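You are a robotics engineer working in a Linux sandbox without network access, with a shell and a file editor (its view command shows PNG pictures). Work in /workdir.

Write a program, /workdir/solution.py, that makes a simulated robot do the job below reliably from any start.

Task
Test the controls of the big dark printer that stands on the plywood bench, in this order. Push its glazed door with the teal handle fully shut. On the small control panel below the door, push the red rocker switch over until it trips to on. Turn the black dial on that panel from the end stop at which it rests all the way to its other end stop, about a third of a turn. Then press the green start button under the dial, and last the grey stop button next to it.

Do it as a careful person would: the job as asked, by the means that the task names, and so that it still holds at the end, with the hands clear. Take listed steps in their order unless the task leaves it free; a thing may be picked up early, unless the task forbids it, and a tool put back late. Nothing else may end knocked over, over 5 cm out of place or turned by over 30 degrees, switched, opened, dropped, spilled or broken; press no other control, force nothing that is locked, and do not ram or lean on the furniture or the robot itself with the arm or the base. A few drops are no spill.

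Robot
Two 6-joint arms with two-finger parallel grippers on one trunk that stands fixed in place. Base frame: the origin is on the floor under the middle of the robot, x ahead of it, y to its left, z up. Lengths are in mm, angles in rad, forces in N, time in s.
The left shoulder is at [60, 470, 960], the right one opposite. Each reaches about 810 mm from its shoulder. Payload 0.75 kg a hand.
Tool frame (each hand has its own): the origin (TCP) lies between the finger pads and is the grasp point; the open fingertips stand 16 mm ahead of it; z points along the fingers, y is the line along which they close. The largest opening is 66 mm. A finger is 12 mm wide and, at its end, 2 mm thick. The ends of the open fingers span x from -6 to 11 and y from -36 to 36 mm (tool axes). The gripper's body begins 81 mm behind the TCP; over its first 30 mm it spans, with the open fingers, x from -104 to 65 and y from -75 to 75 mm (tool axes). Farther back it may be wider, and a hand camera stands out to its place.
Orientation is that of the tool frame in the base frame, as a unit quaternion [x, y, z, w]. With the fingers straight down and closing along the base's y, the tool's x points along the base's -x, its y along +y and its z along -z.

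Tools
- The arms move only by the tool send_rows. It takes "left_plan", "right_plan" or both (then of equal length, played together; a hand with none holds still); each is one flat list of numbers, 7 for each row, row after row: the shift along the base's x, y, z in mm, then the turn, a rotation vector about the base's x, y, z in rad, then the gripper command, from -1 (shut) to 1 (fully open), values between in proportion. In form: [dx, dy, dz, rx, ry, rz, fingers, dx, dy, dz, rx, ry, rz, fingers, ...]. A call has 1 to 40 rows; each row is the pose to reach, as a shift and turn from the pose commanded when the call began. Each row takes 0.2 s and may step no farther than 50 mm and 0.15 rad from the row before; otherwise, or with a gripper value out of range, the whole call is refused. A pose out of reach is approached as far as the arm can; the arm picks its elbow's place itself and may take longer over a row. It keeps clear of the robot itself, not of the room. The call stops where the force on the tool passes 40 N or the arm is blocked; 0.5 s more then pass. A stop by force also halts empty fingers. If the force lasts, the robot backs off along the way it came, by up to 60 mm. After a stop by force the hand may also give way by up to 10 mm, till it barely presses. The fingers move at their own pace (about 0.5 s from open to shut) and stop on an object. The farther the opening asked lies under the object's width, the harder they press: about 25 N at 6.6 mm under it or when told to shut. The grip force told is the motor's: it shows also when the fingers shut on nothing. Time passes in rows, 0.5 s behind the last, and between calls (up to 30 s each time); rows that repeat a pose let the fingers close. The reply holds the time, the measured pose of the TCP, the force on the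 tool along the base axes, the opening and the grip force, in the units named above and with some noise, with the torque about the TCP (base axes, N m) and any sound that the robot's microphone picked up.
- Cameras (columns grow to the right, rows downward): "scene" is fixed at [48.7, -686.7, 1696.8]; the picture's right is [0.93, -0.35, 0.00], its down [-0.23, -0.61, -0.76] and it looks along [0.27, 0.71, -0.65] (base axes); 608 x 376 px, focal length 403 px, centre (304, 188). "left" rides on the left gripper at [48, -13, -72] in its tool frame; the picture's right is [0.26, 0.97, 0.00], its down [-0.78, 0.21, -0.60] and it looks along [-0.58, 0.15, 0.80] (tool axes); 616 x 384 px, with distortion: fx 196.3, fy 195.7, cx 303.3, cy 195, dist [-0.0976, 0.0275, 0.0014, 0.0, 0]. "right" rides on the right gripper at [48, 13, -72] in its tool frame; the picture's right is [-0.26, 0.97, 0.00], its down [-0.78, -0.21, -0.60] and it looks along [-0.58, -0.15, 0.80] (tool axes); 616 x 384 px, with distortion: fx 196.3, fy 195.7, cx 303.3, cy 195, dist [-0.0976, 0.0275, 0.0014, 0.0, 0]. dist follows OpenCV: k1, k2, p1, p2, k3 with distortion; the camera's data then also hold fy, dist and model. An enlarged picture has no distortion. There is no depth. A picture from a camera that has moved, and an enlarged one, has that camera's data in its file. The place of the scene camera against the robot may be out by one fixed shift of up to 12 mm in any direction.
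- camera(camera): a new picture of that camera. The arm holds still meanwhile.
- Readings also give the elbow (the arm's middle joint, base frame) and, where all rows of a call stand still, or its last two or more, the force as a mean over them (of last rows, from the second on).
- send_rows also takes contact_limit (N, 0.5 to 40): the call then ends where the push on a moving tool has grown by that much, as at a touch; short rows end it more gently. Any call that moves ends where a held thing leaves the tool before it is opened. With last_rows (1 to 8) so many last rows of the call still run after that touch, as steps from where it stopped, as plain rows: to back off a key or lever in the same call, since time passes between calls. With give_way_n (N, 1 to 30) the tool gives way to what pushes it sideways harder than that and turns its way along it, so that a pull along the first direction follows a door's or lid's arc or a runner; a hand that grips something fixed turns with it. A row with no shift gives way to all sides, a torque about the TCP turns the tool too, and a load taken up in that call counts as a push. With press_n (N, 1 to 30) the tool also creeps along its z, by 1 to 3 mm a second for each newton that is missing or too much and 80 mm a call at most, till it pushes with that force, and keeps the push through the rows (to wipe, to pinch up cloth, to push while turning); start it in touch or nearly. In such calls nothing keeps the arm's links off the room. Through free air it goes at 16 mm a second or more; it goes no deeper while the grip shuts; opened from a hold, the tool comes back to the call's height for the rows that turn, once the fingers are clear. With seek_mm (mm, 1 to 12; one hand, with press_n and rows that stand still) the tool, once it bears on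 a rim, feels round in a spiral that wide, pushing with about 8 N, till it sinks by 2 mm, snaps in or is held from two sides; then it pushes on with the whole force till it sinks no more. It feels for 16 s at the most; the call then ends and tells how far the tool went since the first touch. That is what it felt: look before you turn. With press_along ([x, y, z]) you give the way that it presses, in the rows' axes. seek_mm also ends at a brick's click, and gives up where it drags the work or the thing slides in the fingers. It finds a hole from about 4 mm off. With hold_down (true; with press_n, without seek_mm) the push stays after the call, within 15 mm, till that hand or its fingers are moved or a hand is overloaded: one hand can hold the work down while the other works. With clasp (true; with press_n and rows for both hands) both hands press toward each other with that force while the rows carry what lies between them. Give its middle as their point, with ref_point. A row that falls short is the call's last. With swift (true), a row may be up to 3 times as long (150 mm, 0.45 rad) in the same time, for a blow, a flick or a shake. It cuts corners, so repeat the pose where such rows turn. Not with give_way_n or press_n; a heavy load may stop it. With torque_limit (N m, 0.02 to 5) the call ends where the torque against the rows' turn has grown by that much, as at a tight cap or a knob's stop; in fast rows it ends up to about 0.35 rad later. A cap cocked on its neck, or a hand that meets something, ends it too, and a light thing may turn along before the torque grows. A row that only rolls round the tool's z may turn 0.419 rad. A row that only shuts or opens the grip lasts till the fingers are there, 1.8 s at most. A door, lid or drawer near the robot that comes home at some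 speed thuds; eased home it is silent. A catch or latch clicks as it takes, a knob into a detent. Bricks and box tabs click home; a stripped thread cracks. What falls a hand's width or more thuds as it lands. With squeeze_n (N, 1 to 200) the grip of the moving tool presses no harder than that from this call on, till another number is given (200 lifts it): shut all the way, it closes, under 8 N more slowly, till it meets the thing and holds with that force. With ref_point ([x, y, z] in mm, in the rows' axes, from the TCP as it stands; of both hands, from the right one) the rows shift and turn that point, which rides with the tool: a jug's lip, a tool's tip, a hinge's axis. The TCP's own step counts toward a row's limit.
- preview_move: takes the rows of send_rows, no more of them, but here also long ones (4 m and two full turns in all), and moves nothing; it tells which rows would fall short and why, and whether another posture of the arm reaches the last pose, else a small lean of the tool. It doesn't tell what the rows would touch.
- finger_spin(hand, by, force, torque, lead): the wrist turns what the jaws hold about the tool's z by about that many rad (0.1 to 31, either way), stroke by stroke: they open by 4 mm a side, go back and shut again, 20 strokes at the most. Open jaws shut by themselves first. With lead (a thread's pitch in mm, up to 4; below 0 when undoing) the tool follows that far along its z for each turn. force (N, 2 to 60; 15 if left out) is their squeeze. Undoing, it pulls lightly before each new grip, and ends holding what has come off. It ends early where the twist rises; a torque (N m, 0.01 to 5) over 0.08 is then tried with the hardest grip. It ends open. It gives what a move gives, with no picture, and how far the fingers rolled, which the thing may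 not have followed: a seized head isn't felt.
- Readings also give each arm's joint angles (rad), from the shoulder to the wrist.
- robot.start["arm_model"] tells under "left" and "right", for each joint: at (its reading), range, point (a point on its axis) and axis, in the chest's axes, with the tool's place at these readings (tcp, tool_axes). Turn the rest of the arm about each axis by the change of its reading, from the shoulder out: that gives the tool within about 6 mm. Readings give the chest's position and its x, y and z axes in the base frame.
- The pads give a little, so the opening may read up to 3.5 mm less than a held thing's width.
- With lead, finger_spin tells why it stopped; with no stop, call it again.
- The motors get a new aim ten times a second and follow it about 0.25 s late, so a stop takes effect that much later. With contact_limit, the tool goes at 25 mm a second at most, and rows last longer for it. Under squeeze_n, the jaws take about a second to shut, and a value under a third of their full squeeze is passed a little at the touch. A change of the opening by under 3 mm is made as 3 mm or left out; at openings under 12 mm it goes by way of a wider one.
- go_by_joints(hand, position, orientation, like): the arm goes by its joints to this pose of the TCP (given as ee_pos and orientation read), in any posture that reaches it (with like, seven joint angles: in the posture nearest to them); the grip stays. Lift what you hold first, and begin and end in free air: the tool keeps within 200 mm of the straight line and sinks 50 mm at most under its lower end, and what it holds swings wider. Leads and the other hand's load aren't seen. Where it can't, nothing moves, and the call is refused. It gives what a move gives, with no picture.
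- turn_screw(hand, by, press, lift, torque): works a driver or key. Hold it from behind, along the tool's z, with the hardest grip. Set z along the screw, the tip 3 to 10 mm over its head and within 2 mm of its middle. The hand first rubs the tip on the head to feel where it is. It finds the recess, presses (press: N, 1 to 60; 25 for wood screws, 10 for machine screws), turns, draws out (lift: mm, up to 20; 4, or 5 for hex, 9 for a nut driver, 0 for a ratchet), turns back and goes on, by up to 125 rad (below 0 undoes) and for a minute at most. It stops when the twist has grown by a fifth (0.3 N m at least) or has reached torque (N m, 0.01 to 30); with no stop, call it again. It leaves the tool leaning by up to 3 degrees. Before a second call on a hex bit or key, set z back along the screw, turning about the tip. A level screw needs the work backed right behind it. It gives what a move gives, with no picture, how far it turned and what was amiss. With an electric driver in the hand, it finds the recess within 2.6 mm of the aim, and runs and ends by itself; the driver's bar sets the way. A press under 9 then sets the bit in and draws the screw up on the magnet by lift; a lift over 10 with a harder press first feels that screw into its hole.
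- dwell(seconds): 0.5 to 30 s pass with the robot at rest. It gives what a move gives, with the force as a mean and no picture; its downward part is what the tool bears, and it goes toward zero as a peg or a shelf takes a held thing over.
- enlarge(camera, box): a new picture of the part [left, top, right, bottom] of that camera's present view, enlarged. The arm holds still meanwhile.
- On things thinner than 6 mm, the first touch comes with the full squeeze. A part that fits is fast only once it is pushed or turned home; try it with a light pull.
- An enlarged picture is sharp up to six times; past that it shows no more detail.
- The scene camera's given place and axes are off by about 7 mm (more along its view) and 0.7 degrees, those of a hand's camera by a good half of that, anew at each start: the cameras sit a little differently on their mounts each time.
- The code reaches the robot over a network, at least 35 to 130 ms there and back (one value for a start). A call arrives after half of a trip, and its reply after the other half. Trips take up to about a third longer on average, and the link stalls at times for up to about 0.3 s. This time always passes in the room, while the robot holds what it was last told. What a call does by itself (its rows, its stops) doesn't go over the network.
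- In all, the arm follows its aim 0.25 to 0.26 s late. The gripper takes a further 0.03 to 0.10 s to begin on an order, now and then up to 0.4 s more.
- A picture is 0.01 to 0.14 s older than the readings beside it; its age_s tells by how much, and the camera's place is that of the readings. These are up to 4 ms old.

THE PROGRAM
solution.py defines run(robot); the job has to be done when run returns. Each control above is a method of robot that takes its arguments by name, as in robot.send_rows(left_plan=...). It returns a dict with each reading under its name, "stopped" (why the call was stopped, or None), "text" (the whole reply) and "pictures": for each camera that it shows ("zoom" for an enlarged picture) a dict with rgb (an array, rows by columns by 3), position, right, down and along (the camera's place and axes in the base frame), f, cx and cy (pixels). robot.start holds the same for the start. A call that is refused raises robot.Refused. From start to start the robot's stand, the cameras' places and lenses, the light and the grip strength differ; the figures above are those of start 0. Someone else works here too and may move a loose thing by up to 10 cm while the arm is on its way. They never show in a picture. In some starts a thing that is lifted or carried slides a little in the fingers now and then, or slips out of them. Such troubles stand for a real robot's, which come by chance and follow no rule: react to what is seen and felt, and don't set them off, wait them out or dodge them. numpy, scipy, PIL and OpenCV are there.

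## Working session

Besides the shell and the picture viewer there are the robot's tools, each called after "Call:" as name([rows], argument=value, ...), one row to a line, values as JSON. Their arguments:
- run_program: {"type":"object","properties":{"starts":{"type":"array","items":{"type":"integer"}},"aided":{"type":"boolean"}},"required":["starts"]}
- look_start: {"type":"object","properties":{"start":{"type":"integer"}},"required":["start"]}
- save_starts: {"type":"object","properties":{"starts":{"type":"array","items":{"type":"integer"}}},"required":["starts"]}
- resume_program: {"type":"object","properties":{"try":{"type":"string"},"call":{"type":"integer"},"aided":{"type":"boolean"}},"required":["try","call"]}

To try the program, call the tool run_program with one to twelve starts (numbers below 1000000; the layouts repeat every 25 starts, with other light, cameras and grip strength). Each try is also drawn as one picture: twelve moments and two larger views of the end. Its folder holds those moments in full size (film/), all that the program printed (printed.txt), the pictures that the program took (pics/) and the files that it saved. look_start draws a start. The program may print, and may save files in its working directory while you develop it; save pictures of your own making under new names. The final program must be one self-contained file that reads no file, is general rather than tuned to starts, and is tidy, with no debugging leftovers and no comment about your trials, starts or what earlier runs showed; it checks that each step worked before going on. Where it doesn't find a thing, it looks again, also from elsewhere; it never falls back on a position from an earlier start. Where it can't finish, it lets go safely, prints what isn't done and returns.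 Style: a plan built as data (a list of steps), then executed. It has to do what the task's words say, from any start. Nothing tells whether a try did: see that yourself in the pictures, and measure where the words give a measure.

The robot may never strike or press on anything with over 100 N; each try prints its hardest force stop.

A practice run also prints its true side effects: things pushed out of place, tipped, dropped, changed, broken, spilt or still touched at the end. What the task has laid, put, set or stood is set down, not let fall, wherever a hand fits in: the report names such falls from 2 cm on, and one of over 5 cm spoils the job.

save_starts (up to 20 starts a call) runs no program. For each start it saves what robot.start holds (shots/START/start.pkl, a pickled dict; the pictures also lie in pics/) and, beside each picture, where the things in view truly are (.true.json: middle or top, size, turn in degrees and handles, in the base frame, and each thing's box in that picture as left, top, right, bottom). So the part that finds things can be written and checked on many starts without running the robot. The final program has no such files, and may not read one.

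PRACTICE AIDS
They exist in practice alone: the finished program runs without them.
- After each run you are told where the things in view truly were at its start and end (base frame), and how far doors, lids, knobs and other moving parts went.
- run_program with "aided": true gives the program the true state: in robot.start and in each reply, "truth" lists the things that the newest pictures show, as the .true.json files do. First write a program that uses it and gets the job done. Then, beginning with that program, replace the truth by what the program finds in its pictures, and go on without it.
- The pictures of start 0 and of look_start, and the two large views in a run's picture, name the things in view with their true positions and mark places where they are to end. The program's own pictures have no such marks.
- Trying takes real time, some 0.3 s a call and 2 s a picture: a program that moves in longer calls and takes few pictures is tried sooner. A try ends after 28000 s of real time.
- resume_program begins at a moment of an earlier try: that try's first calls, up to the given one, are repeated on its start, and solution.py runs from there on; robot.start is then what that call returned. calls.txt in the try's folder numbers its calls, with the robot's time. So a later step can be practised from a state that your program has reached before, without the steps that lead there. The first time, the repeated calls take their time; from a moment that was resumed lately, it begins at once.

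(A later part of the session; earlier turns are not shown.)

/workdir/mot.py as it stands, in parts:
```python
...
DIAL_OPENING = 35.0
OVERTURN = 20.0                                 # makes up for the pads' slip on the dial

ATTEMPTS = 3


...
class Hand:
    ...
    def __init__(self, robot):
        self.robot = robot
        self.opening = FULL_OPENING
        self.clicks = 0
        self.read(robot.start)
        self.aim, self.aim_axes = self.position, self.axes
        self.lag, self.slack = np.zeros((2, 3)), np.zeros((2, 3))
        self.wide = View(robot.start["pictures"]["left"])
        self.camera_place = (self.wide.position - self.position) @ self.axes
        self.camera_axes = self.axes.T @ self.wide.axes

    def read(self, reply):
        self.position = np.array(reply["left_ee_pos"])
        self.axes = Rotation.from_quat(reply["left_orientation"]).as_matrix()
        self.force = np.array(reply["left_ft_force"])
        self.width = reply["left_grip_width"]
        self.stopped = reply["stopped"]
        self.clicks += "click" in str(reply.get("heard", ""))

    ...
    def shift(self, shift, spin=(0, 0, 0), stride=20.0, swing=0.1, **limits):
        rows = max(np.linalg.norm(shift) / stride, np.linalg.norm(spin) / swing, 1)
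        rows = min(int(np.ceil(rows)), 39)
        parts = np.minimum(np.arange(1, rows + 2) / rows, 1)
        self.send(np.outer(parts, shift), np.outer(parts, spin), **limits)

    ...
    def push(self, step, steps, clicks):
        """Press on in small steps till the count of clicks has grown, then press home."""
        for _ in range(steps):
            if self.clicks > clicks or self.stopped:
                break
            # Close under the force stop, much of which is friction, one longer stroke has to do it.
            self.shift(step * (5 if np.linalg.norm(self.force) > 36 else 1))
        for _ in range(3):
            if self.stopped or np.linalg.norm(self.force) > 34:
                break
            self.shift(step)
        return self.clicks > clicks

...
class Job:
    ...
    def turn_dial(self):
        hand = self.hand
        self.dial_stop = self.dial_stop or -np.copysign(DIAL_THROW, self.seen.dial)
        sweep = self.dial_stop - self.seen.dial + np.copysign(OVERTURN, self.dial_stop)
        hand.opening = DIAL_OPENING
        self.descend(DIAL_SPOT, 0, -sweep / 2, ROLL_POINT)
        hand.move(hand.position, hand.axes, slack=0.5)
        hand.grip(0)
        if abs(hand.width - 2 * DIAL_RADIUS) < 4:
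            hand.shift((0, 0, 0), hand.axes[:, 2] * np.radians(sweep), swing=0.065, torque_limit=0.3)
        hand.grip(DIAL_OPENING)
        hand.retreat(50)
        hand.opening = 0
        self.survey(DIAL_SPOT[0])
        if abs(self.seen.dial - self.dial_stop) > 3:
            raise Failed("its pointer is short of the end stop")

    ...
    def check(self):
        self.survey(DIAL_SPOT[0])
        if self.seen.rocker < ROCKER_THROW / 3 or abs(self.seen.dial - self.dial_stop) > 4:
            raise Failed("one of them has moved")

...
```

```bash
cd /workdir && for s in 22 27 35; do echo == $s; awk '/STEP press the start/,/STEP take/' runs/015_start$s/debug.txt | cut -c1-330; done
```

```text
== 22
STEP press the start button
  #90 t 123.9 x 469 tip [-10.6 -16.7  81.4] Fp [ 17.4  -7.8 -12.8] Tz -0.06 w 0.0 26.0 j6 -0.906  
  #91 t 125.1 x 487 tip [-11.2 -16.5  62.4] Fp [-16.1   3.8  11.3] Tz -0.11 w 0.0 26.4 j6 -0.918  
  fit True [0.33 0.19 0.13 0.11 0.03 0.09 0.13 0.1  0.15] 111111111
SEEN yaw 0.29 origin [568.19  10.65 843.24] lean [-0.28  1.16 -1.02] rocker 12.2 dial 60.3
  #93 t 126.7 x 467 tip [ -9.9 -24.6  81.1] Fp [ 17.1  -7.1 -12.5] Tz -0.00 w 0.0 25.9 j6 -0.897  
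  #94 t 127.9 x 490 tip [-10.7 -23.7  57.3] Fp [-16.5   3.6  12.2] Tz -0.12 w 0.0 25.9 j6 -0.927  
  #95 t 128.8 x 506 tip [-10.2 -24.8  41. ] Fp [-12.9   4.1  10.8] Tz -0.10 w 0.0 26.3 j6 -0.944  
  #96 t 129.8 x 518 tip [-10.8 -25.   27.8] Fp [-15.9   4.3  12.5] Tz -0.09 w 0.0 26.0 j6 -0.958  
  #97 t 130.8 x 526 tip [-10.4 -25.2  19.3] Fp [-17.2   3.7  13.7] Tz -0.12 w 0.0 26.0 j6 -0.963  
  #98 t 131.8 x 532 tip [ -9.9 -23.6  13.3] Fp [-16.6   4.   12.6] Tz -0.01 w 0.0 25.7 j6 -0.984  
  #99 t 132.8 x 537 tip [-10.6 -24.2   8.2] Fp [-18.    5.3  13.1] Tz 0.02 w 0.0 26.3 j6 -0.991  
  #100 t 133.7 x 538 tip [ -9.9 -24.    7.6] Fp [-17.2   4.7  13.1] Tz 0.05 w 0.0 25.6 j6 -0.995  
  #101 t 134.9 x 539 tip [ -9.6 -24.5   6.6] Fp [-16.2   4.3  12.9] Tz 0.05 w 0.0 26.3 j6 -0.998  
  #102 t 135.9 x 540 tip [ -9.5 -24.1   5.6] Fp [-18.7   4.2  14.5] Tz 0.05 w 0.0 26.0 j6 -1.002  
  #103 t 136.9 x 540 tip [ -9.3 -24.3   5.3] Fp [-16.7   4.8  15.3] Tz -0.00 w 0.0 25.7 j6 -1.002  
  #104 t 137.9 x 541 tip [ -9.  -24.4   3.9] Fp [-18.2   4.7  16.1] Tz 0.05 w 0.0 25.5 j6 -1.005 click 
  #105 t 138.8 x 542 tip [ -8.8 -24.4   3.2] Fp [-23.8   4.6  20.6] Tz 0.07 w 0.0 26.0 j6 -1.009  
  #106 t 139.8 x 542 tip [ -8.8 -24.4   3.2] Fp [-21.    4.8  20.7] Tz 0.09 w 0.0 25.7 j6 -1.009  
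  #107 t 140.8 x 542 tip [ -8.7 -24.5   3.1] Fp [-27.6   6.1  26. ] Tz 0.08 w 0.0 25.9 j6 -1.012  
PUSH True
  #108 t 142.0 x 539 tip [ -8.6 -25.6   5.8] Fp [ 18.6  -6.6 -14.4] Tz 0.08 w 0.0 25.6 j6 -1.005  
  #109 t 143.4 x 492 tip [ -7.6 -26.6  54.3] Fp [ 16.8  -7.7 -12.6] Tz 0.06 w 0.0 26.0 j6 -0.937  
STEP done; lag [ 3.28  7.95 -2.56] [-0.69 -1.5   0.1 ] slack [ 2.03 19.43  9.47] [-1.79 -0.59  0.03]
STEP press the stop button
  #110 t 144.6 x 469 tip [  7.7 -22.   80.1] Fp [-3.1 -7.3 -1.5] Tz 0.01 w 0.0 25.4 j6 -0.988  
  #111 t 145.7 x 489 tip [ 10.6 -16.2  61.1] Fp [-17.6   4.2  12.5] Tz -0.11 w 0.0 25.4 j6 -1.012  
  fit True [0.32 0.33 0.13 0.08 0.13 0.1  0.1  0.08 0.15] 111111111
SEEN yaw 0.22 origin [567.56  10.93 842.56] lean [-0.06  1.33 -0.82] rocker 12.6 dial 60.0
  #113 t 147.3 x 466 tip [  9.9 -25.3  81.1] Fp [ 20.3  -7.7 -12. ] Tz 0.00 w 0.0 25.9 j6 -0.962  
  #114 t 148.4 x 490 tip [  9.8 -24.3  56.3] Fp [-18.3   4.   11.8] Tz -0.11 w 0.0 25.5 j6 -0.991  
  #115 t 149.4 x 506 tip [ 10.7 -24.6  40.1] Fp [-18.1   4.   13.8] Tz -0.12 w 0.0 25.7 j6 -1.019  
  #116 t 150.4 x 517 tip [ 10.9 -24.9  28.6] Fp [-18.9   4.2  14.4] Tz -0.14 w 0.0 25.7 j6 -1.021  
  #117 t 151.4 x 526 tip [ 10.3 -24.2  19.8] Fp [-18.7   4.6  13.1] Tz -0.03 w 0.0 25.8 j6 -1.037  
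  #118 t 152.3 x 531 tip [ 11.1 -24.4  14.1] Fp [-19.2   4.7  14.6] Tz 0.01 w 0.0 25.9 j6 -1.051  
  #119 t 153.3 x 537 tip [ 10.8 -24.7   8.2] Fp [-17.    4.1  12.8] Tz -0.07 w 0.0 25.4 j6 -1.077  
  #120 t 154.3 x 537 tip [ 10.9 -24.7   7.4] Fp [-20.    4.4  15.3] Tz -0.07 w 0.0 25.6 j6 -1.077  
  #121 t 155.3 x 538 tip [ 11.1 -25.2   6.7] Fp [-20.2   3.9  14.9] Tz -0.09 w 0.0 25.9 j6 -1.077  
  #122 t 156.3 x 539 tip [ 11.1 -25.1   6. ] Fp [-19.7   4.5  15.2] Tz -0.05 w 0.0 26.0 j6 -1.079  
  #123 t 157.3 x 540 tip [ 10.9 -25.5   4.8] Fp [-20.8   3.9  15.6] Tz -0.03 w 0.0 25.3 j6 -1.08  
  #124 t 158.2 x 540 tip [ 11.  -25.5   3.9] Fp [-21.4   3.6  17.1] Tz -0.02 w 0.0 25.6 j6 -1.084  
  #125 t 159.2 x 541 tip [ 11.5 -25.5   3.1] Fp [-22.1   4.5  18.1] Tz 0.04 w 0.0 25.8 j6 -1.086 click 
  #126 t 160.2 x 542 tip [ 11.8 -25.6   2.8] Fp [-25.6   5.2  21.3] Tz 0.03 w 0.0 26.2 j6 -1.089  
  #127 t 161.4 x 541 tip [ 12.1 -25.9   3.5] Fp [-8.2  0.3  6.3] Tz 0.07 w 0.0 0.0 j6 -1.091  stopped in row 2 (left hand): the force on the tool passed its limit at 40 N (the readings are from after the 
PUSH True
  #128 t 162.6 x 541 tip [ 15.  -16.8   5.9] Fp [ 19.4  -8.1 -14.3] Tz -0.05 w 0.0 0.0 j6 -1.065  
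  #129 t 164.0 x 495 tip [ 16.7 -11.2  55.4] Fp [ 20.9  -8.  -14.3] Tz 0.06 w 0.0 0.0 j6 -0.986  
STEP done; lag [ 2.72  8.6  -1.99] [-0.95 -1.45 -0.08] slack [ 2.03 19.44  9.47] [-1.79 -0.59  0.03]
STEP check that switch and dial have stayed
  #130 t 165.2 x 473 tip [ 4.   0.9 81.4] Fp [ 18.6  -6.9 -11.7] Tz -0.09 w 0.0 0.0 j6 -0.934  
  #131 t 166.3 x 492 tip [ 3.1  2.4 62.3] Fp [-14.2   3.3  10.2] Tz -0.13 w 0.0 0.2 j6 -0.942  
  fit True [0.01 0.19 0.02 0.21 5.5  0.13 0.14 0.56] 111110111
SEEN yaw 0.26 origin [568.6    8.95 839.41] lean [-0.75  3.33 -2.11] rocker 13.0 dial 60.1
STEP done; lag [ 0.52 -3.96 -2.11] [ 0.22 -0.21 -0.19] slack [ 2.03 19.43  9.47] [-1.79 -0.59  0.03]
STEP take the hand away
== 27
STEP press the start button
  #90 t 122.0 x 453 tip [ -8.  -15.5  78.9] Fp [ 18.8  -7.5 -12.7] Tz -0.01 w 0.0 25.8 j6 -0.977  
  #91 t 123.1 x 472 tip [-10.1 -14.1  59.7] Fp [-13.5   3.9   9.3] Tz -0.12 w 0.0 26.1 j6 -0.977  
  fit True [0.17 0.12 0.03 0.04 0.22 0.19 0.09 0.04 0.16] 111111111
SEEN yaw -1.03 origin [548.46 -13.88 846.43] lean [-2.23  1.43  2.39] rocker 12.2 dial 60.3
  #93 t 124.5 x 448 tip [-10.1 -24.2  81.3] Fp [ 16.5  -7.7 -11.7] Tz 0.05 w 0.0 25.9 j6 -0.932  
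  #94 t 125.7 x 470 tip [ -8.9 -24.4  57.4] Fp [-16.3   4.4  11.4] Tz -0.11 w 0.0 25.9 j6 -0.96  
  #95 t 126.7 x 485 tip [ -9.7 -24.8  41.7] Fp [-16.7   4.8  11.8] Tz -0.14 w 0.0 25.0 j6 -0.974  
  #96 t 127.6 x 498 tip [-11.6 -25.3  28.8] Fp [-17.6   4.4  13.2] Tz -0.09 w 0.0 26.2 j6 -0.983  
  #97 t 128.6 x 506 tip [-11.8 -25.9  20.1] Fp [-16.6   4.5  13.6] Tz -0.13 w 0.0 25.8 j6 -0.995  
  #98 t 129.5 x 514 tip [ -9.6 -23.5  12.8] Fp [-19.4   4.5  14.4] Tz 0.01 w 0.0 25.8 j6 -1.016  
  #99 t 130.5 x 518 tip [-10.4 -23.8   8.3] Fp [-18.7   4.2  13.8] Tz 0.01 w 0.0 25.8 j6 -1.021  
  #100 t 131.4 x 519 tip [-10.4 -24.1   6.9] Fp [-18.3   4.6  14. ] Tz -0.01 w 0.0 25.9 j6 -1.021  
  #101 t 132.4 x 520 tip [ -9.6 -23.5   6.4] Fp [-17.    4.2  13.1] Tz 0.03 w 0.0 25.6 j6 -1.028  
  #102 t 133.3 x 521 tip [ -9.6 -23.5   4.9] Fp [-18.2   4.   15.1] Tz 0.05 w 0.0 25.4 j6 -1.028  
  #103 t 134.3 x 521 tip [ -9.5 -23.6   4.8] Fp [-7.8  3.7  8.5] Tz -0.06 w 0.0 26.0 j6 -1.028  
  #104 t 135.2 x 522 tip [ -9.5 -23.6   4.4] Fp [-17.8   4.6  15.7] Tz -0.01 w 0.0 26.2 j6 -1.028  
  #105 t 136.2 x 523 tip [ -9.5 -23.7   2.8] Fp [-19.9   4.4  17.4] Tz 0.02 w 0.0 26.0 j6 -1.03 click 
  #106 t 137.2 x 523 tip [ -9.5 -23.7   2.7] Fp [-20.8   6.7  18.7] Tz 0.04 w 0.0 25.5 j6 -1.031  
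  #107 t 138.1 x 523 tip [ -9.5 -23.8   2.4] Fp [-26.4   6.   25.1] Tz 0.09 w 0.0 26.0 j6 -1.035  
PUSH True
  #108 t 139.3 x 520 tip [-10.2 -27.6   5.1] Fp [ 20.   -8.  -15.6] Tz -0.04 w 0.0 25.9 j6 -1.023  
  #109 t 140.6 x 475 tip [-12.2 -25.1  52.5] Fp [ 17.6  -9.2 -13.4] Tz 0.05 w 0.0 26.0 j6 -0.953  
STEP done; lag [ 2.64  7.54 -2.92] [-0.91 -1.38 -0.08] slack [ 2.3  19.95  8.49] [-1.82 -0.89  0.55]
STEP press the stop button
  #110 t 141.8 x 450 tip [  7.7 -21.3  79. ] Fp [-2.7 -8.4 -2.7] Tz 0.02 w 0.0 25.8 j6 -1.025  
  #111 t 142.9 x 469 tip [  9.3 -14.2  61.6] Fp [-18.3   4.4  12.4] Tz -0.12 w 0.0 26.4 j6 -1.042  
  fit True [0.09 0.28 0.39 0.1  0.17 0.05 0.05 0.08 0.09] 111111111
SEEN yaw -0.96 origin [548.88 -13.07 847.68] lean [-2.03  1.27  2.74] rocker 12.1 dial 59.8
  #113 t 144.5 x 447 tip [  9.4 -25.5  81.4] Fp [ 20.5  -9.3 -12.2] Tz -0.00 w 0.0 25.2 j6 -1.002  
  #114 t 145.7 x 469 tip [  8.2 -26.6  58.1] Fp [-18.4   4.5  12. ] Tz -0.07 w 0.0 25.5 j6 -1.011  
  #115 t 146.6 x 487 tip [ 11.2 -24.   40.2] Fp [-20.1   3.4  12.9] Tz -0.01 w 0.0 26.0 j6 -1.061  
  #116 t 147.6 x 498 tip [ 12.1 -25.5  28.3] Fp [-20.2   4.5  13.2] Tz 0.02 w 0.0 26.0 j6 -1.068  
  #117 t 148.5 x 507 tip [ 10.1 -23.   19.8] Fp [-19.9   4.1  14.2] Tz 0.03 w 0.0 25.9 j6 -1.084  
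  #118 t 149.5 x 512 tip [ 10.2 -25.8  13.7] Fp [-21.    4.   14.9] Tz -0.00 w 0.0 25.9 j6 -1.091  
  #119 t 150.4 x 519 tip [ 11.5 -24.8   6.9] Fp [-21.3   4.2  15.6] Tz -0.01 w 0.0 26.0 j6 -1.11  
  #120 t 151.4 x 520 tip [ 11.6 -24.2   6.1] Fp [-20.2   4.9  15.2] Tz 0.04 w 0.0 26.4 j6 -1.114  
  #121 t 152.3 x 520 tip [ 11.  -24.3   5.5] Fp [-12.9   4.5  10. ] Tz 0.01 w 0.0 25.7 j6 -1.114  
  #122 t 153.3 x 520 tip [ 11.  -24.2   5.4] Fp [-18.5   4.6  14. ] Tz 0.04 w 0.0 25.6 j6 -1.114  
  #123 t 154.2 x 522 tip [ 11.8 -24.2   4. ] Fp [-22.4   4.5  16.9] Tz 0.07 w 0.0 25.4 j6 -1.121  
  #124 t 155.2 x 523 tip [ 12.  -24.1   2.8] Fp [-24.2   4.5  19.7] Tz 0.05 w 0.0 26.4 j6 -1.127 click 
  #125 t 156.2 x 522 tip [ 13.3 -24.4   3.4] Fp [ 2.2 -0.  -1.1] Tz 0.09 w 0.2 0.7 j6 -1.131  stopped in row 2 (left hand): the force on the tool passed its limit at 40 N (the readings are from after the 
PUSH True
  #126 t 157.4 x 522 tip [ 12.8 -20.    4.8] Fp [ 5.4 -8.1 -5. ] Tz -0.06 w 0.0 0.4 j6 -1.115  
  #127 t 158.8 x 478 tip [ 13.6 -10.7  53.9] Fp [ 22.1  -7.1 -14.6] Tz -0.08 w 0.0 0.0 j6 -1.03  
STEP done; lag [ 3.24  8.54 -2.67] [-0.79 -1.43 -0.05] slack [ 2.29 19.94  8.49] [-1.82 -0.89  0.55]
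STEP check that switch and dial have stayed
  #128 t 159.9 x 456 tip [ 2.1  0.1 80.1] Fp [ 20.4  -6.7 -13.4] Tz -0.04 w 0.0 0.0 j6 -0.979  
  #129 t 161.1 x 473 tip [ 1.   2.1 62.2] Fp [-17.    4.   11.5] Tz -0.12 w 0.0 0.1 j6 -0.988  
  fit True [0.03 0.17 0.06 0.1  6.71 0.1  0.07 0.18] 111110111
SEEN yaw -0.90 origin [549.27 -13.92 845.83] lean [-2.44  2.03  2.02] rocker 12.0 dial 59.9
STEP done; lag [ 2.48 -3.79 -2.72] [ 0.22 -0.17 -0.25] slack [ 2.29 19.94  8.5 ] [-1.82 -0.89  0.55]
STEP take the hand away
== 35
STEP press the start button
  #91 t 126.0 x 366 tip [ -8.7 -12.1  80.5] Fp [13.7 -7.3 -7.7] Tz 0.07 w 0.0 25.6 j6 -0.644  
  #92 t 127.2 x 382 tip [ -8.2 -13.1  63. ] Fp [-12.    4.    6.7] Tz -0.11 w 0.0 26.1 j6 -0.648  
  fit True [0.04 0.12 0.12 0.11 0.05 0.04 0.05 0.03 0.09] 111111111
SEEN yaw -0.55 origin [462.23  49.86 847.22] lean [ 1.13  1.66 -0.19] rocker 12.2 dial 57.8
  #94 t 128.9 x 363 tip [-11.9 -22.5  80.3] Fp [12.8 -8.9 -8. ] Tz 0.08 w 0.0 26.0 j6 -0.621  
  #95 t 130.1 x 387 tip [-10.7 -22.9  55. ] Fp [-12.8   4.8   7.7] Tz -0.08 w 0.0 26.3 j6 -0.625  
  #96 t 131.2 x 401 tip [-10.3 -24.5  40.1] Fp [-12.    4.5   8.8] Tz -0.05 w 0.0 25.9 j6 -0.621  
  #97 t 132.2 x 411 tip [-10.7 -25.2  29.3] Fp [-12.5   5.2   8.4] Tz -0.14 w 0.0 25.7 j6 -0.623  
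  #98 t 133.3 x 421 tip [-10.3 -24.8  19.3] Fp [-12.6   4.8   8.7] Tz -0.09 w 0.0 25.8 j6 -0.627  
  #99 t 134.3 x 425 tip [-10.1 -24.4  14.4] Fp [-12.6   5.    8.7] Tz -0.14 w 0.0 26.0 j6 -0.63  
  #100 t 135.4 x 431 tip [-10.6 -24.2   8.8] Fp [-12.8   6.1   9.2] Tz -0.10 w 0.0 26.3 j6 -0.646  
  #101 t 136.4 x 432 tip [-11.1 -24.7   7. ] Fp [-10.    4.4   7.8] Tz -0.04 w 0.0 26.0 j6 -0.646  
  #102 t 137.5 x 433 tip [-10.6 -24.8   6.5] Fp [-13.3   4.5   8.6] Tz -0.03 w 0.0 25.8 j6 -0.646  
  #103 t 138.5 x 434 tip [ -9.3 -24.4   5.3] Fp [-12.9   5.3   8.6] Tz -0.03 w 0.0 25.8 j6 -0.649  
  #104 t 139.6 x 435 tip [ -9.9 -24.9   4.4] Fp [-12.4   4.7  10.4] Tz -0.08 w 0.0 25.7 j6 -0.649  
  #105 t 140.6 x 435 tip [ -9.8 -24.9   4. ] Fp [-11.1   3.3   9.5] Tz -0.08 w 0.0 25.9 j6 -0.649  
  #106 t 141.7 x 437 tip [ -9.7 -24.8   2.4] Fp [-13.4   5.9  11.8] Tz -0.07 w 0.0 25.9 j6 -0.649 click 
  #107 t 142.7 x 437 tip [ -9.5 -24.9   2.2] Fp [-13.    5.5  11.4] Tz 0.01 w 0.0 25.7 j6 -0.649  
  #108 t 143.8 x 437 tip [ -9.6 -24.9   2. ] Fp [-14.1   5.5  14.9] Tz 0.06 w 0.0 25.5 j6 -0.649  
  #109 t 144.8 x 437 tip [ -9.5 -25.    1.9] Fp [-20.1   8.3  20.9] Tz 0.05 w 0.0 25.6 j6 -0.649  
PUSH True
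  #110 t 145.9 x 435 tip [ -9.5 -24.9   4.1] Fp [ 4.5 -4.4 -4.4] Tz 0.08 w 0.0 25.8 j6 -0.653  
  #111 t 147.3 x 388 tip [-10.2 -28.2  52.3] Fp [13.6 -8.7 -8.8] Tz 0.08 w 0.0 25.6 j6 -0.63  
STEP done; lag [ 0.15 -5.7  -3.44] [ 0.42  0.32 -0.65] slack [-0.47 13.28  7.47] [-1.35 -0.49  0.29]
STEP press the stop button
  #112 t 148.6 x 363 tip [  5.5 -21.2  80.4] Fp [-4.4 -7.7 -2.5] Tz 0.04 w 0.0 25.5 j6 -0.693  
  #113 t 149.8 x 383 tip [  9.5 -16.9  60.6] Fp [-13.2   4.2   7.2] Tz -0.07 w 0.0 25.4 j6 -0.696  
  fit True [0.08 0.02 0.14 0.12 0.1  0.1  0.06 0.04 0.03] 111111111
SEEN yaw -0.57 origin [462.5   49.62 847.18] lean [ 1.21  1.63 -0.26] rocker 12.2 dial 57.4
  #115 t 151.5 x 363 tip [ 10.3 -24.4  79.8] Fp [14.5 -8.6 -7.9] Tz 0.06 w 0.0 25.8 j6 -0.684  
  #116 t 152.7 x 385 tip [  9.8 -25.   56.1] Fp [-13.9   5.2   7.7] Tz -0.06 w 0.0 25.7 j6 -0.681  
  #117 t 153.8 x 400 tip [ 10.8 -24.4  40.6] Fp [-13.8   4.1   7.7] Tz -0.04 w 0.0 25.5 j6 -0.686  
  #118 t 154.8 x 412 tip [ 10.6 -24.4  28.9] Fp [-13.    5.4   8.2] Tz -0.09 w 0.0 25.8 j6 -0.702  
  #119 t 155.9 x 421 tip [ 11.2 -24.3  19.2] Fp [-12.6   4.9   8.2] Tz -0.06 w 0.0 25.8 j6 -0.705  
  #120 t 156.9 x 427 tip [ 10.6 -24.1  13.2] Fp [-13.8   5.1   9.5] Tz -0.08 w 0.0 25.7 j6 -0.705  
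  #121 t 158.0 x 431 tip [ 10.4 -25.    8.2] Fp [-12.8   4.8   9.1] Tz -0.03 w 0.0 25.7 j6 -0.703  
  #122 t 159.0 x 432 tip [ 10.5 -25.8   7.6] Fp [-13.8   5.2   8.1] Tz -0.02 w 0.0 26.5 j6 -0.703  
  #123 t 160.1 x 432 tip [ 10.6 -25.7   7.2] Fp [-13.1   4.8   8.7] Tz -0.04 w 0.0 26.1 j6 -0.703  
  #124 t 161.1 x 434 tip [ 10.4 -25.7   5.5] Fp [-13.2   5.6   9.6] Tz -0.03 w 0.0 25.7 j6 -0.703  
  #125 t 162.2 x 435 tip [ 10.6 -25.4   4.5] Fp [-11.7   3.9   7.6] Tz -0.09 w 0.0 26.0 j6 -0.703  
  #126 t 163.2 x 436 tip [ 11.4 -25.8   3.5] Fp [-15.5   4.1  11.1] Tz -0.03 w 0.0 25.6 j6 -0.703  
  #127 t 164.3 x 436 tip [ 11.5 -25.7   2.9] Fp [-13.2   4.7  10.1] Tz -0.04 w 0.0 25.6 j6 -0.705 click 
  #128 t 165.3 x 437 tip [ 11.6 -25.6   2.4] Fp [-14.1   4.8  13.1] Tz 0.00 w 0.0 25.5 j6 -0.705  
  #129 t 166.3 x 437 tip [ 11.8 -25.5   2.4] Fp [-15.3   5.9  13.7] Tz 0.05 w 0.0 25.9 j6 -0.705  
  #130 t 167.4 x 437 tip [ 11.9 -25.6   2.4] Fp [-20.5   5.4  18.3] Tz 0.07 w 0.0 24.7 j6 -0.705  
PUSH True
  #131 t 168.4 x 434 tip [ 11.2 -26.9   4.6] Fp [14.5 -7.1 -9. ] Tz 0.11 w 0.0 26.3 j6 -0.698  
  #132 t 169.9 x 387 tip [ 10.8 -28.7  53.1] Fp [14.6 -8.8 -9.4] Tz 0.09 w 0.0 26.4 j6 -0.674  
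STEP done; lag [ 0.52 -4.52 -1.94] [ 0.17  0.33 -0.92] slack [-0.47 13.28  7.47] [-1.35 -0.49  0.29]
STEP check that switch and dial have stayed
  #133 t 171.1 x 364 tip [ -0.7 -14.9  80.8] Fp [13.2 -8.6 -9.2] Tz 0.06 w 0.0 25.6 j6 -0.663  
  #134 t 172.4 x 383 tip [  0.8 -15.3  61.6] Fp [-13.3   4.6   7.9] Tz -0.09 w 0.0 25.8 j6 -0.67  
  fit True [0.06 0.06 0.14 0.14 0.08 0.12 0.06 0.05 0.08] 111111111
SEEN yaw -0.58 origin [462.35  50.02 847.33] lean [ 1.24  1.81 -0.28] rocker 12.4 dial 57.6
STEP done; lag [-0.12 -5.01 -1.68] [ 0.36  0.42 -1.17] slack [-0.47 13.28  7.47] [-1.35 -0.49  0.29]
STEP take the hand away
```

```bash
cd /workdir && python - <<'E'
s=open('mot.py').read()
def rep(a,b):
    global s
    assert s.count(a)==1,a
    s=s.replace(a,b)
rep("""            self.aim, self.aim_axes = self.position, self.axes
        else:
""","""            # The command is reset to the pose as read, which lies amid the slack.
            self.aim, self.aim_axes, self.lag = self.position, self.axes, -self.slack / 2
        else:
""")
rep("""        for _ in range(3):
            if self.stopped or np.linalg.norm(self.force) > 34:
                break
            self.shift(step)
""","""        for _ in range(4):
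            if self.stopped or np.linalg.norm(self.force) > 33:
                break
            self.shift(step / 2)
""")
rep("torque_limit=0.3","torque_limit=0.5")
rep("if abs(self.seen.dial - self.dial_stop) > 3:","if abs(self.seen.dial - self.dial_stop) > DIAL_TOLERANCE:")
rep("abs(self.seen.dial - self.dial_stop) > 4:","abs(self.seen.dial - self.dial_stop) > 2 * DIAL_TOLERANCE:")
rep("""on the dial

ATTEMPTS""","""on the dial
DIAL_TOLERANCE = 1.2

ATTEMPTS""")
open('mot.py','w').write(s)
E
cat vis.py mot.py shim.py > solution.py && python -c "import solution" && echo ok
```

```text
ok
```

Call:
run_program(starts=[35,22,9,14,16,20,37,48])

```text
start 35: the program ran to its end; ended at 185 s after 142 calls; force stops 0; side effects: none; picture: runs/016_start35/film.png
truly, at the start (base frame, mm): bench printer door middle [389.0, 208.0, 1142.0], turned to 25.0 degrees (shut 0.0, open 120.0); bench printer power switch middle [453.0, 166.0, 832.0], turned to -12.0 degrees (shut -12.0, open 12.0); bench printer file dial middle [451.0, 54.0, 846.0], turned to -60.0 degrees (shut -60.0, open 60.0); bench printer start button middle [452.0, 64.0, 820.0], slid to -0.0 (shut 0.0, open 2.0); bench printer stop button middle [452.0, 43.0, 820.0], slid to -0.0 (shut 0.0, open 2.0); lower left cabinet door middle [440.0, -518.0, 1094.0], turned to 0.0 degrees (shut 0.0, open 112.0); printer two door middle [490.0, -491.0, 1095.0], turned to 0.0 degrees (shut 0.0, open 88.0); printer two print head middle [635.0, -581.0, 1240.0], slid to 0.0 (shut -216.0, open 26.0); bench printer print head middle [590.0, 61.0, 1317.0], slid to 0.0 (shut -280.0, open 15.0); bench printer gantry middle [625.0, 193.0, 1297.0], slid to 0.0 (shut -35.0, open 325.0); printer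 two heated bed middle [675.0, -473.0, 935.0], slid to -0.0 (shut -54.0, open 214.0)
truly, at the end (base frame, mm): bench printer door middle [480.0, 189.0, 1142.0], turned to 0.0 degrees (shut 0.0, open 120.0); bench printer power switch middle [454.0, 166.0, 834.0], turned to 12.0 degrees (shut -12.0, open 12.0); bench printer file dial middle [451.0, 54.0, 846.0], turned to 60.0 degrees (shut -60.0, open 60.0); bench printer start button middle [452.0, 64.0, 820.0], slid to -0.0 (shut 0.0, open 2.0); bench printer stop button middle [452.0, 43.0, 820.0], slid to -0.0 (shut 0.0, open 2.0); lower left cabinet door middle [440.0, -518.0, 1094.0], turned to 0.0 degrees (shut 0.0, open 112.0); printer two door middle [490.0, -491.0, 1095.0], turned to 0.0 degrees (shut 0.0, open 88.0); memory stick middle [473.0, 4.0, 851.0], turned 90.0 degrees; printer two print head middle [635.0, -581.0, 1240.0], slid to 0.0 (shut -216.0, open 26.0); printer two heated bed middle [675.0, -473.0, 935.0], slid to -0.0 (shut -54.0, open 214.0)
truly, parts that move: bench printer door turns from 0 (shut) to 120 (open) degrees: 25 at the start, 0 to 25 on the way, 0 at the end; bench printer power switch turns from -12 (shut) to 12 (open) degrees: -12 at the start, -12 to 12 on the way, 12 at the end; bench printer file dial turns from -60 (shut) to 60 (open) degrees: -60 at the start, -60 to 60 on the way, 60 at the end; bench printer start button slides from 0 (shut) to 2 (open) mm: -0 at the start, -0 to 2 on the way, -0 at the end; bench printer stop button slides from 0 (shut) to 2 (open) mm: -0 at the start, -0 to 2 on the way, -0 at the end; lower left cabinet door turns from 0 (shut) to 112 (open) degrees: 0 at the start, 0 to 0 on the way, 0 at the end; printer two door turns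 from 0 (shut) to 88 (open) degrees: 0 at the start, 0 to 0 on the way, 0 at the end; printer two print head slides from -216 (shut) to 26 (open) mm: 0 at the start, 0 to 0 on the way, 0 at the end
All steps are done.

start 22: the program ran to its end; ended at 178 s after 140 calls; force stops 0; side effects: none; picture: runs/016_start22/film.png
truly, at the start (base frame, mm): bench printer door middle [489.0, 158.0, 1142.0], turned to 25.0 degrees (shut 0.0, open 120.0); bench printer power switch middle [553.0, 116.0, 832.0], turned to -12.0 degrees (shut -12.0, open 12.0); bench printer file dial middle [551.0, 4.0, 846.0], turned to -60.0 degrees (shut -60.0, open 60.0); bench printer start button middle [552.0, 14.0, 820.0], slid to -0.0 (shut 0.0, open 2.0); bench printer stop button middle [552.0, -7.0, 820.0], slid to -0.0 (shut 0.0, open 2.0); lower left cabinet door middle [540.0, -568.0, 1094.0], turned to 0.0 degrees (shut 0.0, open 112.0); printer two door middle [590.0, -541.0, 1095.0], turned to 0.0 degrees (shut 0.0, open 88.0)
truly, at the end (base frame, mm): bench printer door middle [580.0, 139.0, 1142.0], turned to 0.0 degrees (shut 0.0, open 120.0); bench printer power switch middle [554.0, 116.0, 834.0], turned to 12.0 degrees (shut -12.0, open 12.0); bench printer file dial middle [551.0, 4.0, 846.0], turned to 59.9 degrees (shut -60.0, open 60.0); bench printer start button middle [552.0, 14.0, 820.0], slid to -0.0 (shut 0.0, open 2.0); bench printer stop button middle [552.0, -7.0, 820.0], slid to -0.0 (shut 0.0, open 2.0); lower left cabinet door middle [540.0, -568.0, 1094.0], turned to 0.0 degrees (shut 0.0, open 112.0); printer two door middle [590.0, -541.0, 1095.0], turned to 0.0 degrees (shut 0.0, open 88.0); memory stick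 middle [572.0, -46.0, 851.0], turned 90.0 degrees
truly, parts that move: bench printer door turns from 0 (shut) to 120 (open) degrees: 25 at the start, 0 to 25 on the way, 0 at the end; bench printer power switch turns from -12 (shut) to 12 (open) degrees: -12 at the start, -12 to 12 on the way, 12 at the end; bench printer file dial turns from -60 (shut) to 60 (open) degrees: -60 at the start, -60 to 60 on the way, 59.9 at the end; bench printer start button slides from 0 (shut) to 2 (open) mm: -0 at the start, -0 to 2 on the way, -0 at the end; bench printer stop button slides from 0 (shut) to 2 (open) mm: -0 at the start, -0 to 2 on the way, -0 at the end; lower left cabinet door turns from 0 (shut) to 112 (open) degrees: 0 at the start, 0 to 0 on the way, 0 at the end; printer two door turns from 0 (shut) to 88 (open) degrees: 0 at the start, 0 to 0 on the way, 0 at the end; bench printer print head slides from -280 (shut) to 15 (open) mm: 0 at the start, 0 to 0 on the way, 0 at the end
All steps are done.

start 9: the program ran to its end; ended at 178 s after 144 calls; force stops 0; side effects: none; picture: runs/016_start9/film.png
truly, at the start (base frame, mm): bench printer door middle [439.0, 258.0, 1142.0], turned to 25.0 degrees (shut 0.0, open 120.0); bench printer power switch middle [503.0, 216.0, 832.0], turned to -12.0 degrees (shut -12.0, open 12.0); bench printer file dial middle [501.0, 104.0, 846.0], turned to -60.0 degrees (shut -60.0, open 60.0); bench printer stop button middle [502.0, 93.0, 820.0], slid to -0.0 (shut 0.0, open 2.0); lower left cabinet door middle [490.0, -468.0, 1094.0], turned to 0.0 degrees (shut 0.0, open 112.0); printer two door middle [540.0, -441.0, 1095.0], turned to 0.0 degrees (shut 0.0, open 88.0); bench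 printer print head middle [640.0, 111.0, 1317.0], slid to 0.0 (shut -280.0, open 15.0)
truly, at the end (base frame, mm): bench printer door middle [530.0, 239.0, 1142.0], turned to -0.0 degrees (shut 0.0, open 120.0); bench printer power switch middle [504.0, 216.0, 834.0], turned to 12.0 degrees (shut -12.0, open 12.0); bench printer file dial middle [501.0, 104.0, 846.0], turned to 60.0 degrees (shut -60.0, open 60.0); bench printer start button middle [502.0, 114.0, 820.0], slid to -0.0 (shut 0.0, open 2.0); bench printer stop button middle [502.0, 93.0, 820.0], slid to -0.0 (shut 0.0, open 2.0); lower left cabinet door middle [490.0, -468.0, 1094.0], turned to 0.0 degrees (shut 0.0, open 112.0); printer two door middle [540.0, -441.0, 1095.0], turned to 0.0 degrees (shut 0.0, open 88.0); memory stick middle [523.0, 54.0, 851.0], turned 90.0 degrees
truly, parts that move: bench printer door turns from 0 (shut) to 120 (open) degrees: 25 at the start, -0 to 25 on the way, -0 at the end; bench printer power switch turns from -12 (shut) to 12 (open) degrees: -12 at the start, -12 to 12 on the way, 12 at the end; bench printer file dial turns from -60 (shut) to 60 (open) degrees: -60 at the start, -60 to 60 on the way, 60 at the end; bench printer stop button slides from 0 (shut) to 2 (open) mm: -0 at the start, -0 to 2 on the way, -0 at the end; lower left cabinet door turns from 0 (shut) to 112 (open) degrees: 0 at the start, 0 to 0 on the way, 0 at the end; printer two door turns from 0 (shut) to 88 (open) degrees: 0 at the start, 0 to 0 on the way, 0 at the end; bench printer print head slides from -280 (shut) to 15 (open) mm: 0 at the start, 0 to 0 on the way, 0 at the end; bench printer start button slides from 0 (shut) to 2 (open) mm: -0 at the start, -0 to 2 on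 the way, -0 at the end
All steps are done.

start 14: the program ran to its end; ended at 175 s after 139 calls; force stops 0; side effects: none; picture: runs/016_start14/film.png
truly, at the start (base frame, mm): bench printer door middle [439.0, 208.0, 1142.0], turned to 25.0 degrees (shut 0.0, open 120.0); bench printer power switch middle [503.0, 166.0, 832.0], turned to -12.0 degrees (shut -12.0, open 12.0); bench printer file dial middle [501.0, 54.0, 846.0], turned to -60.0 degrees (shut -60.0, open 60.0); bench printer start button middle [502.0, 64.0, 820.0], slid to -0.0 (shut 0.0, open 2.0); bench printer stop button middle [502.0, 43.0, 820.0], slid to -0.0 (shut 0.0, open 2.0); lower left cabinet door middle [490.0, -518.0, 1094.0], turned to 0.0 degrees (shut 0.0, open 112.0); printer two door middle [540.0, -491.0, 1095.0], turned to 0.0 degrees (shut 0.0, open 88.0); printer two gantry middle [720.0, -486.0, 1220.0], slid to 0.0 (shut -70.0, open 210.0)
truly, at the end (base frame, mm): bench printer door middle [530.0, 189.0, 1142.0], turned to -0.0 degrees (shut 0.0, open 120.0); bench printer power switch middle [504.0, 166.0, 834.0], turned to 12.0 degrees (shut -12.0, open 12.0); bench printer file dial middle [501.0, 54.0, 846.0], turned to 60.0 degrees (shut -60.0, open 60.0); bench printer start button middle [502.0, 64.0, 820.0], slid to -0.0 (shut 0.0, open 2.0); bench printer stop button middle [502.0, 43.0, 820.0], slid to -0.0 (shut 0.0, open 2.0); lower left cabinet door middle [490.0, -518.0, 1094.0], turned to 0.0 degrees (shut 0.0, open 112.0); printer two door middle [540.0, -491.0, 1095.0], turned to 0.0 degrees (shut 0.0, open 88.0); memory stick middle [523.0, 4.0, 851.0], turned 90.0 degrees; printer two gantry middle [720.0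, -486.0, 1220.0], slid to 0.0 (shut -70.0, open 210.0)
truly, parts that move: bench printer door turns from 0 (shut) to 120 (open) degrees: 25 at the start, 0 to 25 on the way, -0 at the end; bench printer power switch turns from -12 (shut) to 12 (open) degrees: -12 at the start, -12 to 12 on the way, 12 at the end; bench printer file dial turns from -60 (shut) to 60 (open) degrees: -60 at the start, -60 to 60 on the way, 60 at the end; bench printer start button slides from 0 (shut) to 2 (open) mm: -0 at the start, -0 to 2 on the way, -0 at the end; bench printer stop button slides from 0 (shut) to 2 (open) mm: -0 at the start, -0 to 2 on the way, -0 at the end; lower left cabinet door turns from 0 (shut) to 112 (open) degrees: 0 at the start, 0 to 0 on the way, 0 at the end; printer two door turns from 0 (shut) to 88 (open) degrees: 0 at the start, 0 to 0 on the way, 0 at the end; printer two gantry slides from -70 (shut) to 210 (open) mm: 0 at the start, 0 to 0 on the way, 0 at the end
All steps are done.

start 16: the program ran to its end; ended at 175 s after 143 calls; force stops 0; side effects: none; picture: runs/016_start16/film.png
truly, at the start (base frame, mm): bench printer door middle [439.0, 208.0, 1142.0], turned to 25.0 degrees (shut 0.0, open 120.0); bench printer power switch middle [503.0, 166.0, 832.0], turned to -12.0 degrees (shut -12.0, open 12.0); bench printer file dial middle [501.0, 54.0, 846.0], turned to -60.0 degrees (shut -60.0, open 60.0); bench printer start button middle [502.0, 64.0, 820.0], slid to -0.0 (shut 0.0, open 2.0); bench printer stop button middle [502.0, 43.0, 820.0], slid to -0.0 (shut 0.0, open 2.0); lower left cabinet door middle [490.0, -518.0, 1094.0], turned to 0.0 degrees (shut 0.0, open 112.0); printer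 two door middle [540.0, -491.0, 1095.0], turned to 0.0 degrees (shut 0.0, open 88.0); bench printer gantry middle [675.0, 193.0, 1297.0], slid to 0.0 (shut -35.0, open 325.0)
truly, at the end (base frame, mm): bench printer door middle [530.0, 189.0, 1142.0], turned to 0.0 degrees (shut 0.0, open 120.0); bench printer power switch middle [504.0, 166.0, 834.0], turned to 12.0 degrees (shut -12.0, open 12.0); bench printer file dial middle [501.0, 54.0, 846.0], turned to 60.0 degrees (shut -60.0, open 60.0); bench printer start button middle [502.0, 64.0, 820.0], slid to -0.0 (shut 0.0, open 2.0); bench printer stop button middle [502.0, 43.0, 820.0], slid to -0.0 (shut 0.0, open 2.0); lower left cabinet door middle [490.0, -518.0, 1094.0], turned to 0.0 degrees (shut 0.0, open 112.0); printer two door middle [540.0, -491.0, 1095.0], turned to 0.0 degrees (shut 0.0, open 88.0); memory stick middle [523.0, 4.0, 851.0], turned 90.0 degrees
truly, parts that move: bench printer door turns from 0 (shut) to 120 (open) degrees: 25 at the start, 0 to 25 on the way, 0 at the end; bench printer power switch turns from -12 (shut) to 12 (open) degrees: -12 at the start, -12 to 12 on the way, 12 at the end; bench printer file dial turns from -60 (shut) to 60 (open) degrees: -60 at the start, -60 to 60 on the way, 60 at the end; bench printer start button slides from 0 (shut) to 2 (open) mm: -0 at the start, -0 to 2 on the way, -0 at the end; bench printer stop button slides from 0 (shut) to 2 (open) mm: -0 at the start, -0 to 2 on the way, -0 at the end; lower left cabinet door turns from 0 (shut) to 112 (open) degrees: 0 at the start, 0 to 0 on the way, 0 at the end; printer two door turns from 0 (shut) to 88 (open) degrees: 0 at the start, 0 to 0 on the way, 0 at the end; bench printer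 gantry slides from -35 (shut) to 325 (open) mm: 0 at the start, 0 to 0 on the way, 0 at the end
All steps are done.

start 20: the program ran to its end; ended at 176 s after 141 calls; force stops 0; side effects: none; picture: runs/016_start20/film.png
truly, at the start (base frame, mm): bench printer door middle [389.0, 158.0, 1142.0], turned to 25.0 degrees (shut 0.0, open 120.0); bench printer power switch middle [453.0, 116.0, 832.0], turned to -12.0 degrees (shut -12.0, open 12.0); bench printer file dial middle [451.0, 4.0, 846.0], turned to -60.0 degrees (shut -60.0, open 60.0); bench printer start button middle [452.0, 14.0, 820.0], slid to -0.0 (shut 0.0, open 2.0); bench printer stop button middle [452.0, -7.0, 820.0], slid to -0.0 (shut 0.0, open 2.0); lower left cabinet door middle [440.0, -568.0, 1094.0], turned to 0.0 degrees (shut 0.0, open 112.0); printer two door middle [490.0, -541.0, 1095.0], turned to 0.0 degrees (shut 0.0, open 88.0); printer two heated bed middle [675.0, -523.0, 935.0], slid to -0.0 (shut -54.0, open 214.0)
truly, at the end (base frame, mm): bench printer door middle [480.0, 139.0, 1142.0], turned to -0.0 degrees (shut 0.0, open 120.0); bench printer power switch middle [454.0, 116.0, 834.0], turned to 12.0 degrees (shut -12.0, open 12.0); bench printer file dial middle [451.0, 4.0, 846.0], turned to 60.0 degrees (shut -60.0, open 60.0); bench printer start button middle [452.0, 14.0, 820.0], slid to -0.0 (shut 0.0, open 2.0); bench printer stop button middle [452.0, -7.0, 820.0], slid to -0.0 (shut 0.0, open 2.0); lower left cabinet door middle [440.0, -568.0, 1094.0], turned to 0.0 degrees (shut 0.0, open 112.0); printer two door middle [490.0, -541.0, 1095.0], turned to 0.0 degrees (shut 0.0, open 88.0); memory stick middle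 [473.0, -46.0, 851.0], turned 90.0 degrees; printer two heated bed middle [675.0, -523.0, 935.0], slid to -0.0 (shut -54.0, open 214.0)
truly, parts that move: bench printer door turns from 0 (shut) to 120 (open) degrees: 25 at the start, 0 to 25 on the way, -0 at the end; bench printer power switch turns from -12 (shut) to 12 (open) degrees: -12 at the start, -12 to 12 on the way, 12 at the end; bench printer file dial turns from -60 (shut) to 60 (open) degrees: -60 at the start, -60 to 60 on the way, 60 at the end; bench printer start button slides from 0 (shut) to 2 (open) mm: -0 at the start, -0 to 2 on the way, -0 at the end; bench printer stop button slides from 0 (shut) to 2 (open) mm: -0 at the start, -0 to 2 on the way, -0 at the end; lower left cabinet door turns from 0 (shut) to 112 (open) degrees: 0 at the start, 0 to 0 on the way, 0 at the end; printer two door turns from 0 (shut) to 88 (open) degrees: 0 at the start, 0 to 0 on the way, 0 at the end; printer two heated bed slides from -54 (shut) to 214 (open) mm: -0 at the start, -0 to -0 on the way, -0 at the end
All steps are done.

start 37: the program ran to its end; ended at 174 s after 143 calls; force stops 0; side effects: none; picture: runs/016_start37/film.png
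truly, at the start (base frame, mm): bench printer door middle [439.0, 258.0, 1142.0], turned to 25.0 degrees (shut 0.0, open 120.0); bench printer power switch middle [503.0, 216.0, 832.0], turned to -12.0 degrees (shut -12.0, open 12.0); bench printer file dial middle [501.0, 104.0, 846.0], turned to -60.0 degrees (shut -60.0, open 60.0); bench printer start button middle [502.0, 114.0, 820.0], slid to -0.0 (shut 0.0, open 2.0); bench printer stop button middle [502.0, 93.0, 820.0], slid to -0.0 (shut 0.0, open 2.0); lower left cabinet door middle [490.0, -468.0, 1094.0], turned to 0.0 degrees (shut 0.0, open 112.0); printer two door middle [540.0, -441.0, 1095.0], turned to 0.0 degrees (shut 0.0, open 88.0); bench printer gantry middle [675.0, 243.0, 1297.0], slid to 0.0 (shut -35.0, open 325.0)
truly, at the end (base frame, mm): bench printer door middle [530.0, 239.0, 1142.0], turned to -0.0 degrees (shut 0.0, open 120.0); bench printer power switch middle [504.0, 216.0, 834.0], turned to 12.0 degrees (shut -12.0, open 12.0); bench printer file dial middle [501.0, 104.0, 846.0], turned to 60.0 degrees (shut -60.0, open 60.0); bench printer start button middle [502.0, 114.0, 820.0], slid to -0.0 (shut 0.0, open 2.0); bench printer stop button middle [502.0, 93.0, 820.0], slid to -0.0 (shut 0.0, open 2.0); lower left cabinet door middle [490.0, -468.0, 1094.0], turned to 0.0 degrees (shut 0.0, open 112.0); printer two door middle [540.0, -441.0, 1095.0], turned to 0.0 degrees (shut 0.0, open 88.0); memory stick middle [523.0, 54.0, 851.0], turned 90.0 degrees
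truly, parts that move: bench printer door turns from 0 (shut) to 120 (open) degrees: 25 at the start, -0 to 25 on the way, -0 at the end; bench printer power switch turns from -12 (shut) to 12 (open) degrees: -12 at the start, -12 to 12 on the way, 12 at the end; bench printer file dial turns from -60 (shut) to 60 (open) degrees: -60 at the start, -60 to 60 on the way, 60 at the end; bench printer start button slides from 0 (shut) to 2 (open) mm: -0 at the start, -0 to 2 on the way, -0 at the end; bench printer stop button slides from 0 (shut) to 2 (open) mm: -0 at the start, -0 to 2 on the way, -0 at the end; lower left cabinet door turns from 0 (shut) to 112 (open) degrees: 0 at the start, 0 to 0 on the way, 0 at the end; printer two door turns from 0 (shut) to 88 (open) degrees: 0 at the start, 0 to 0 on the way, 0 at the end; bench printer gantry slides from -35 (shut) to 325 (open) mm: 0 at the start, 0 to 0 on the way, 0 at the end
All steps are done.

start 48: the program ran to its end; ended at 177 s after 135 calls; force stops 0; side effects: none; picture: runs/016_start48/film.png
truly, at the start (base frame, mm): bench printer door middle [489.0, 158.0, 1142.0], turned to 25.0 degrees (shut 0.0, open 120.0); bench printer power switch middle [553.0, 116.0, 832.0], turned to -12.0 degrees (shut -12.0, open 12.0); bench printer file dial middle [551.0, 4.0, 846.0], turned to -60.0 degrees (shut -60.0, open 60.0); bench printer start button middle [552.0, 14.0, 820.0], slid to -0.0 (shut 0.0, open 2.0); bench printer stop button middle [552.0, -7.0, 820.0], slid to -0.0 (shut 0.0, open 2.0); lower left cabinet door middle [540.0, -568.0, 1094.0], turned to 0.0 degrees (shut 0.0, open 112.0); printer two door middle [590.0, -541.0, 1095.0], turned to 0.0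 degrees (shut 0.0, open 88.0)
truly, at the end (base frame, mm): bench printer door middle [580.0, 139.0, 1142.0], turned to -0.0 degrees (shut 0.0, open 120.0); bench printer power switch middle [554.0, 116.0, 834.0], turned to 12.0 degrees (shut -12.0, open 12.0); bench printer file dial middle [551.0, 4.0, 846.0], turned to 60.0 degrees (shut -60.0, open 60.0); bench printer start button middle [552.0, 14.0, 820.0], slid to -0.0 (shut 0.0, open 2.0); bench printer stop button middle [552.0, -7.0, 820.0], slid to -0.0 (shut 0.0, open 2.0); lower left cabinet door middle [540.0, -568.0, 1094.0], turned to 0.0 degrees (shut 0.0, open 112.0); printer two door middle [590.0, -541.0, 1095.0], turned to 0.0 degrees (shut 0.0, open 88.0); memory stick middle [572.0, -46.0, 851.0], turned 90.0 degrees
truly, parts that move: bench printer door turns from 0 (shut) to 120 (open) degrees: 25 at the start, 0 to 25 on the way, -0 at the end; bench printer power switch turns from -12 (shut) to 12 (open) degrees: -12 at the start, -12 to 12 on the way, 12 at the end; bench printer file dial turns from -60 (shut) to 60 (open) degrees: -60 at the start, -60 to 60 on the way, 60 at the end; bench printer start button slides from 0 (shut) to 2 (open) mm: -0 at the start, -0 to 2 on the way, -0 at the end; bench printer stop button slides from 0 (shut) to 2 (open) mm: -0 at the start, -0 to 2 on the way, -0 at the end; lower left cabinet door turns from 0 (shut) to 112 (open) degrees: 0 at the start, 0 to 0 on the way, 0 at the end; printer two door turns from 0 (shut) to 88 (open) degrees: 0 at the start, 0 to 0 on the way, 0 at the end; bench printer print head slides from -280 (shut) to 15 (open) mm: 0 at the start, 0 to 0 on the way, 0 at the end
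All steps are done.
```

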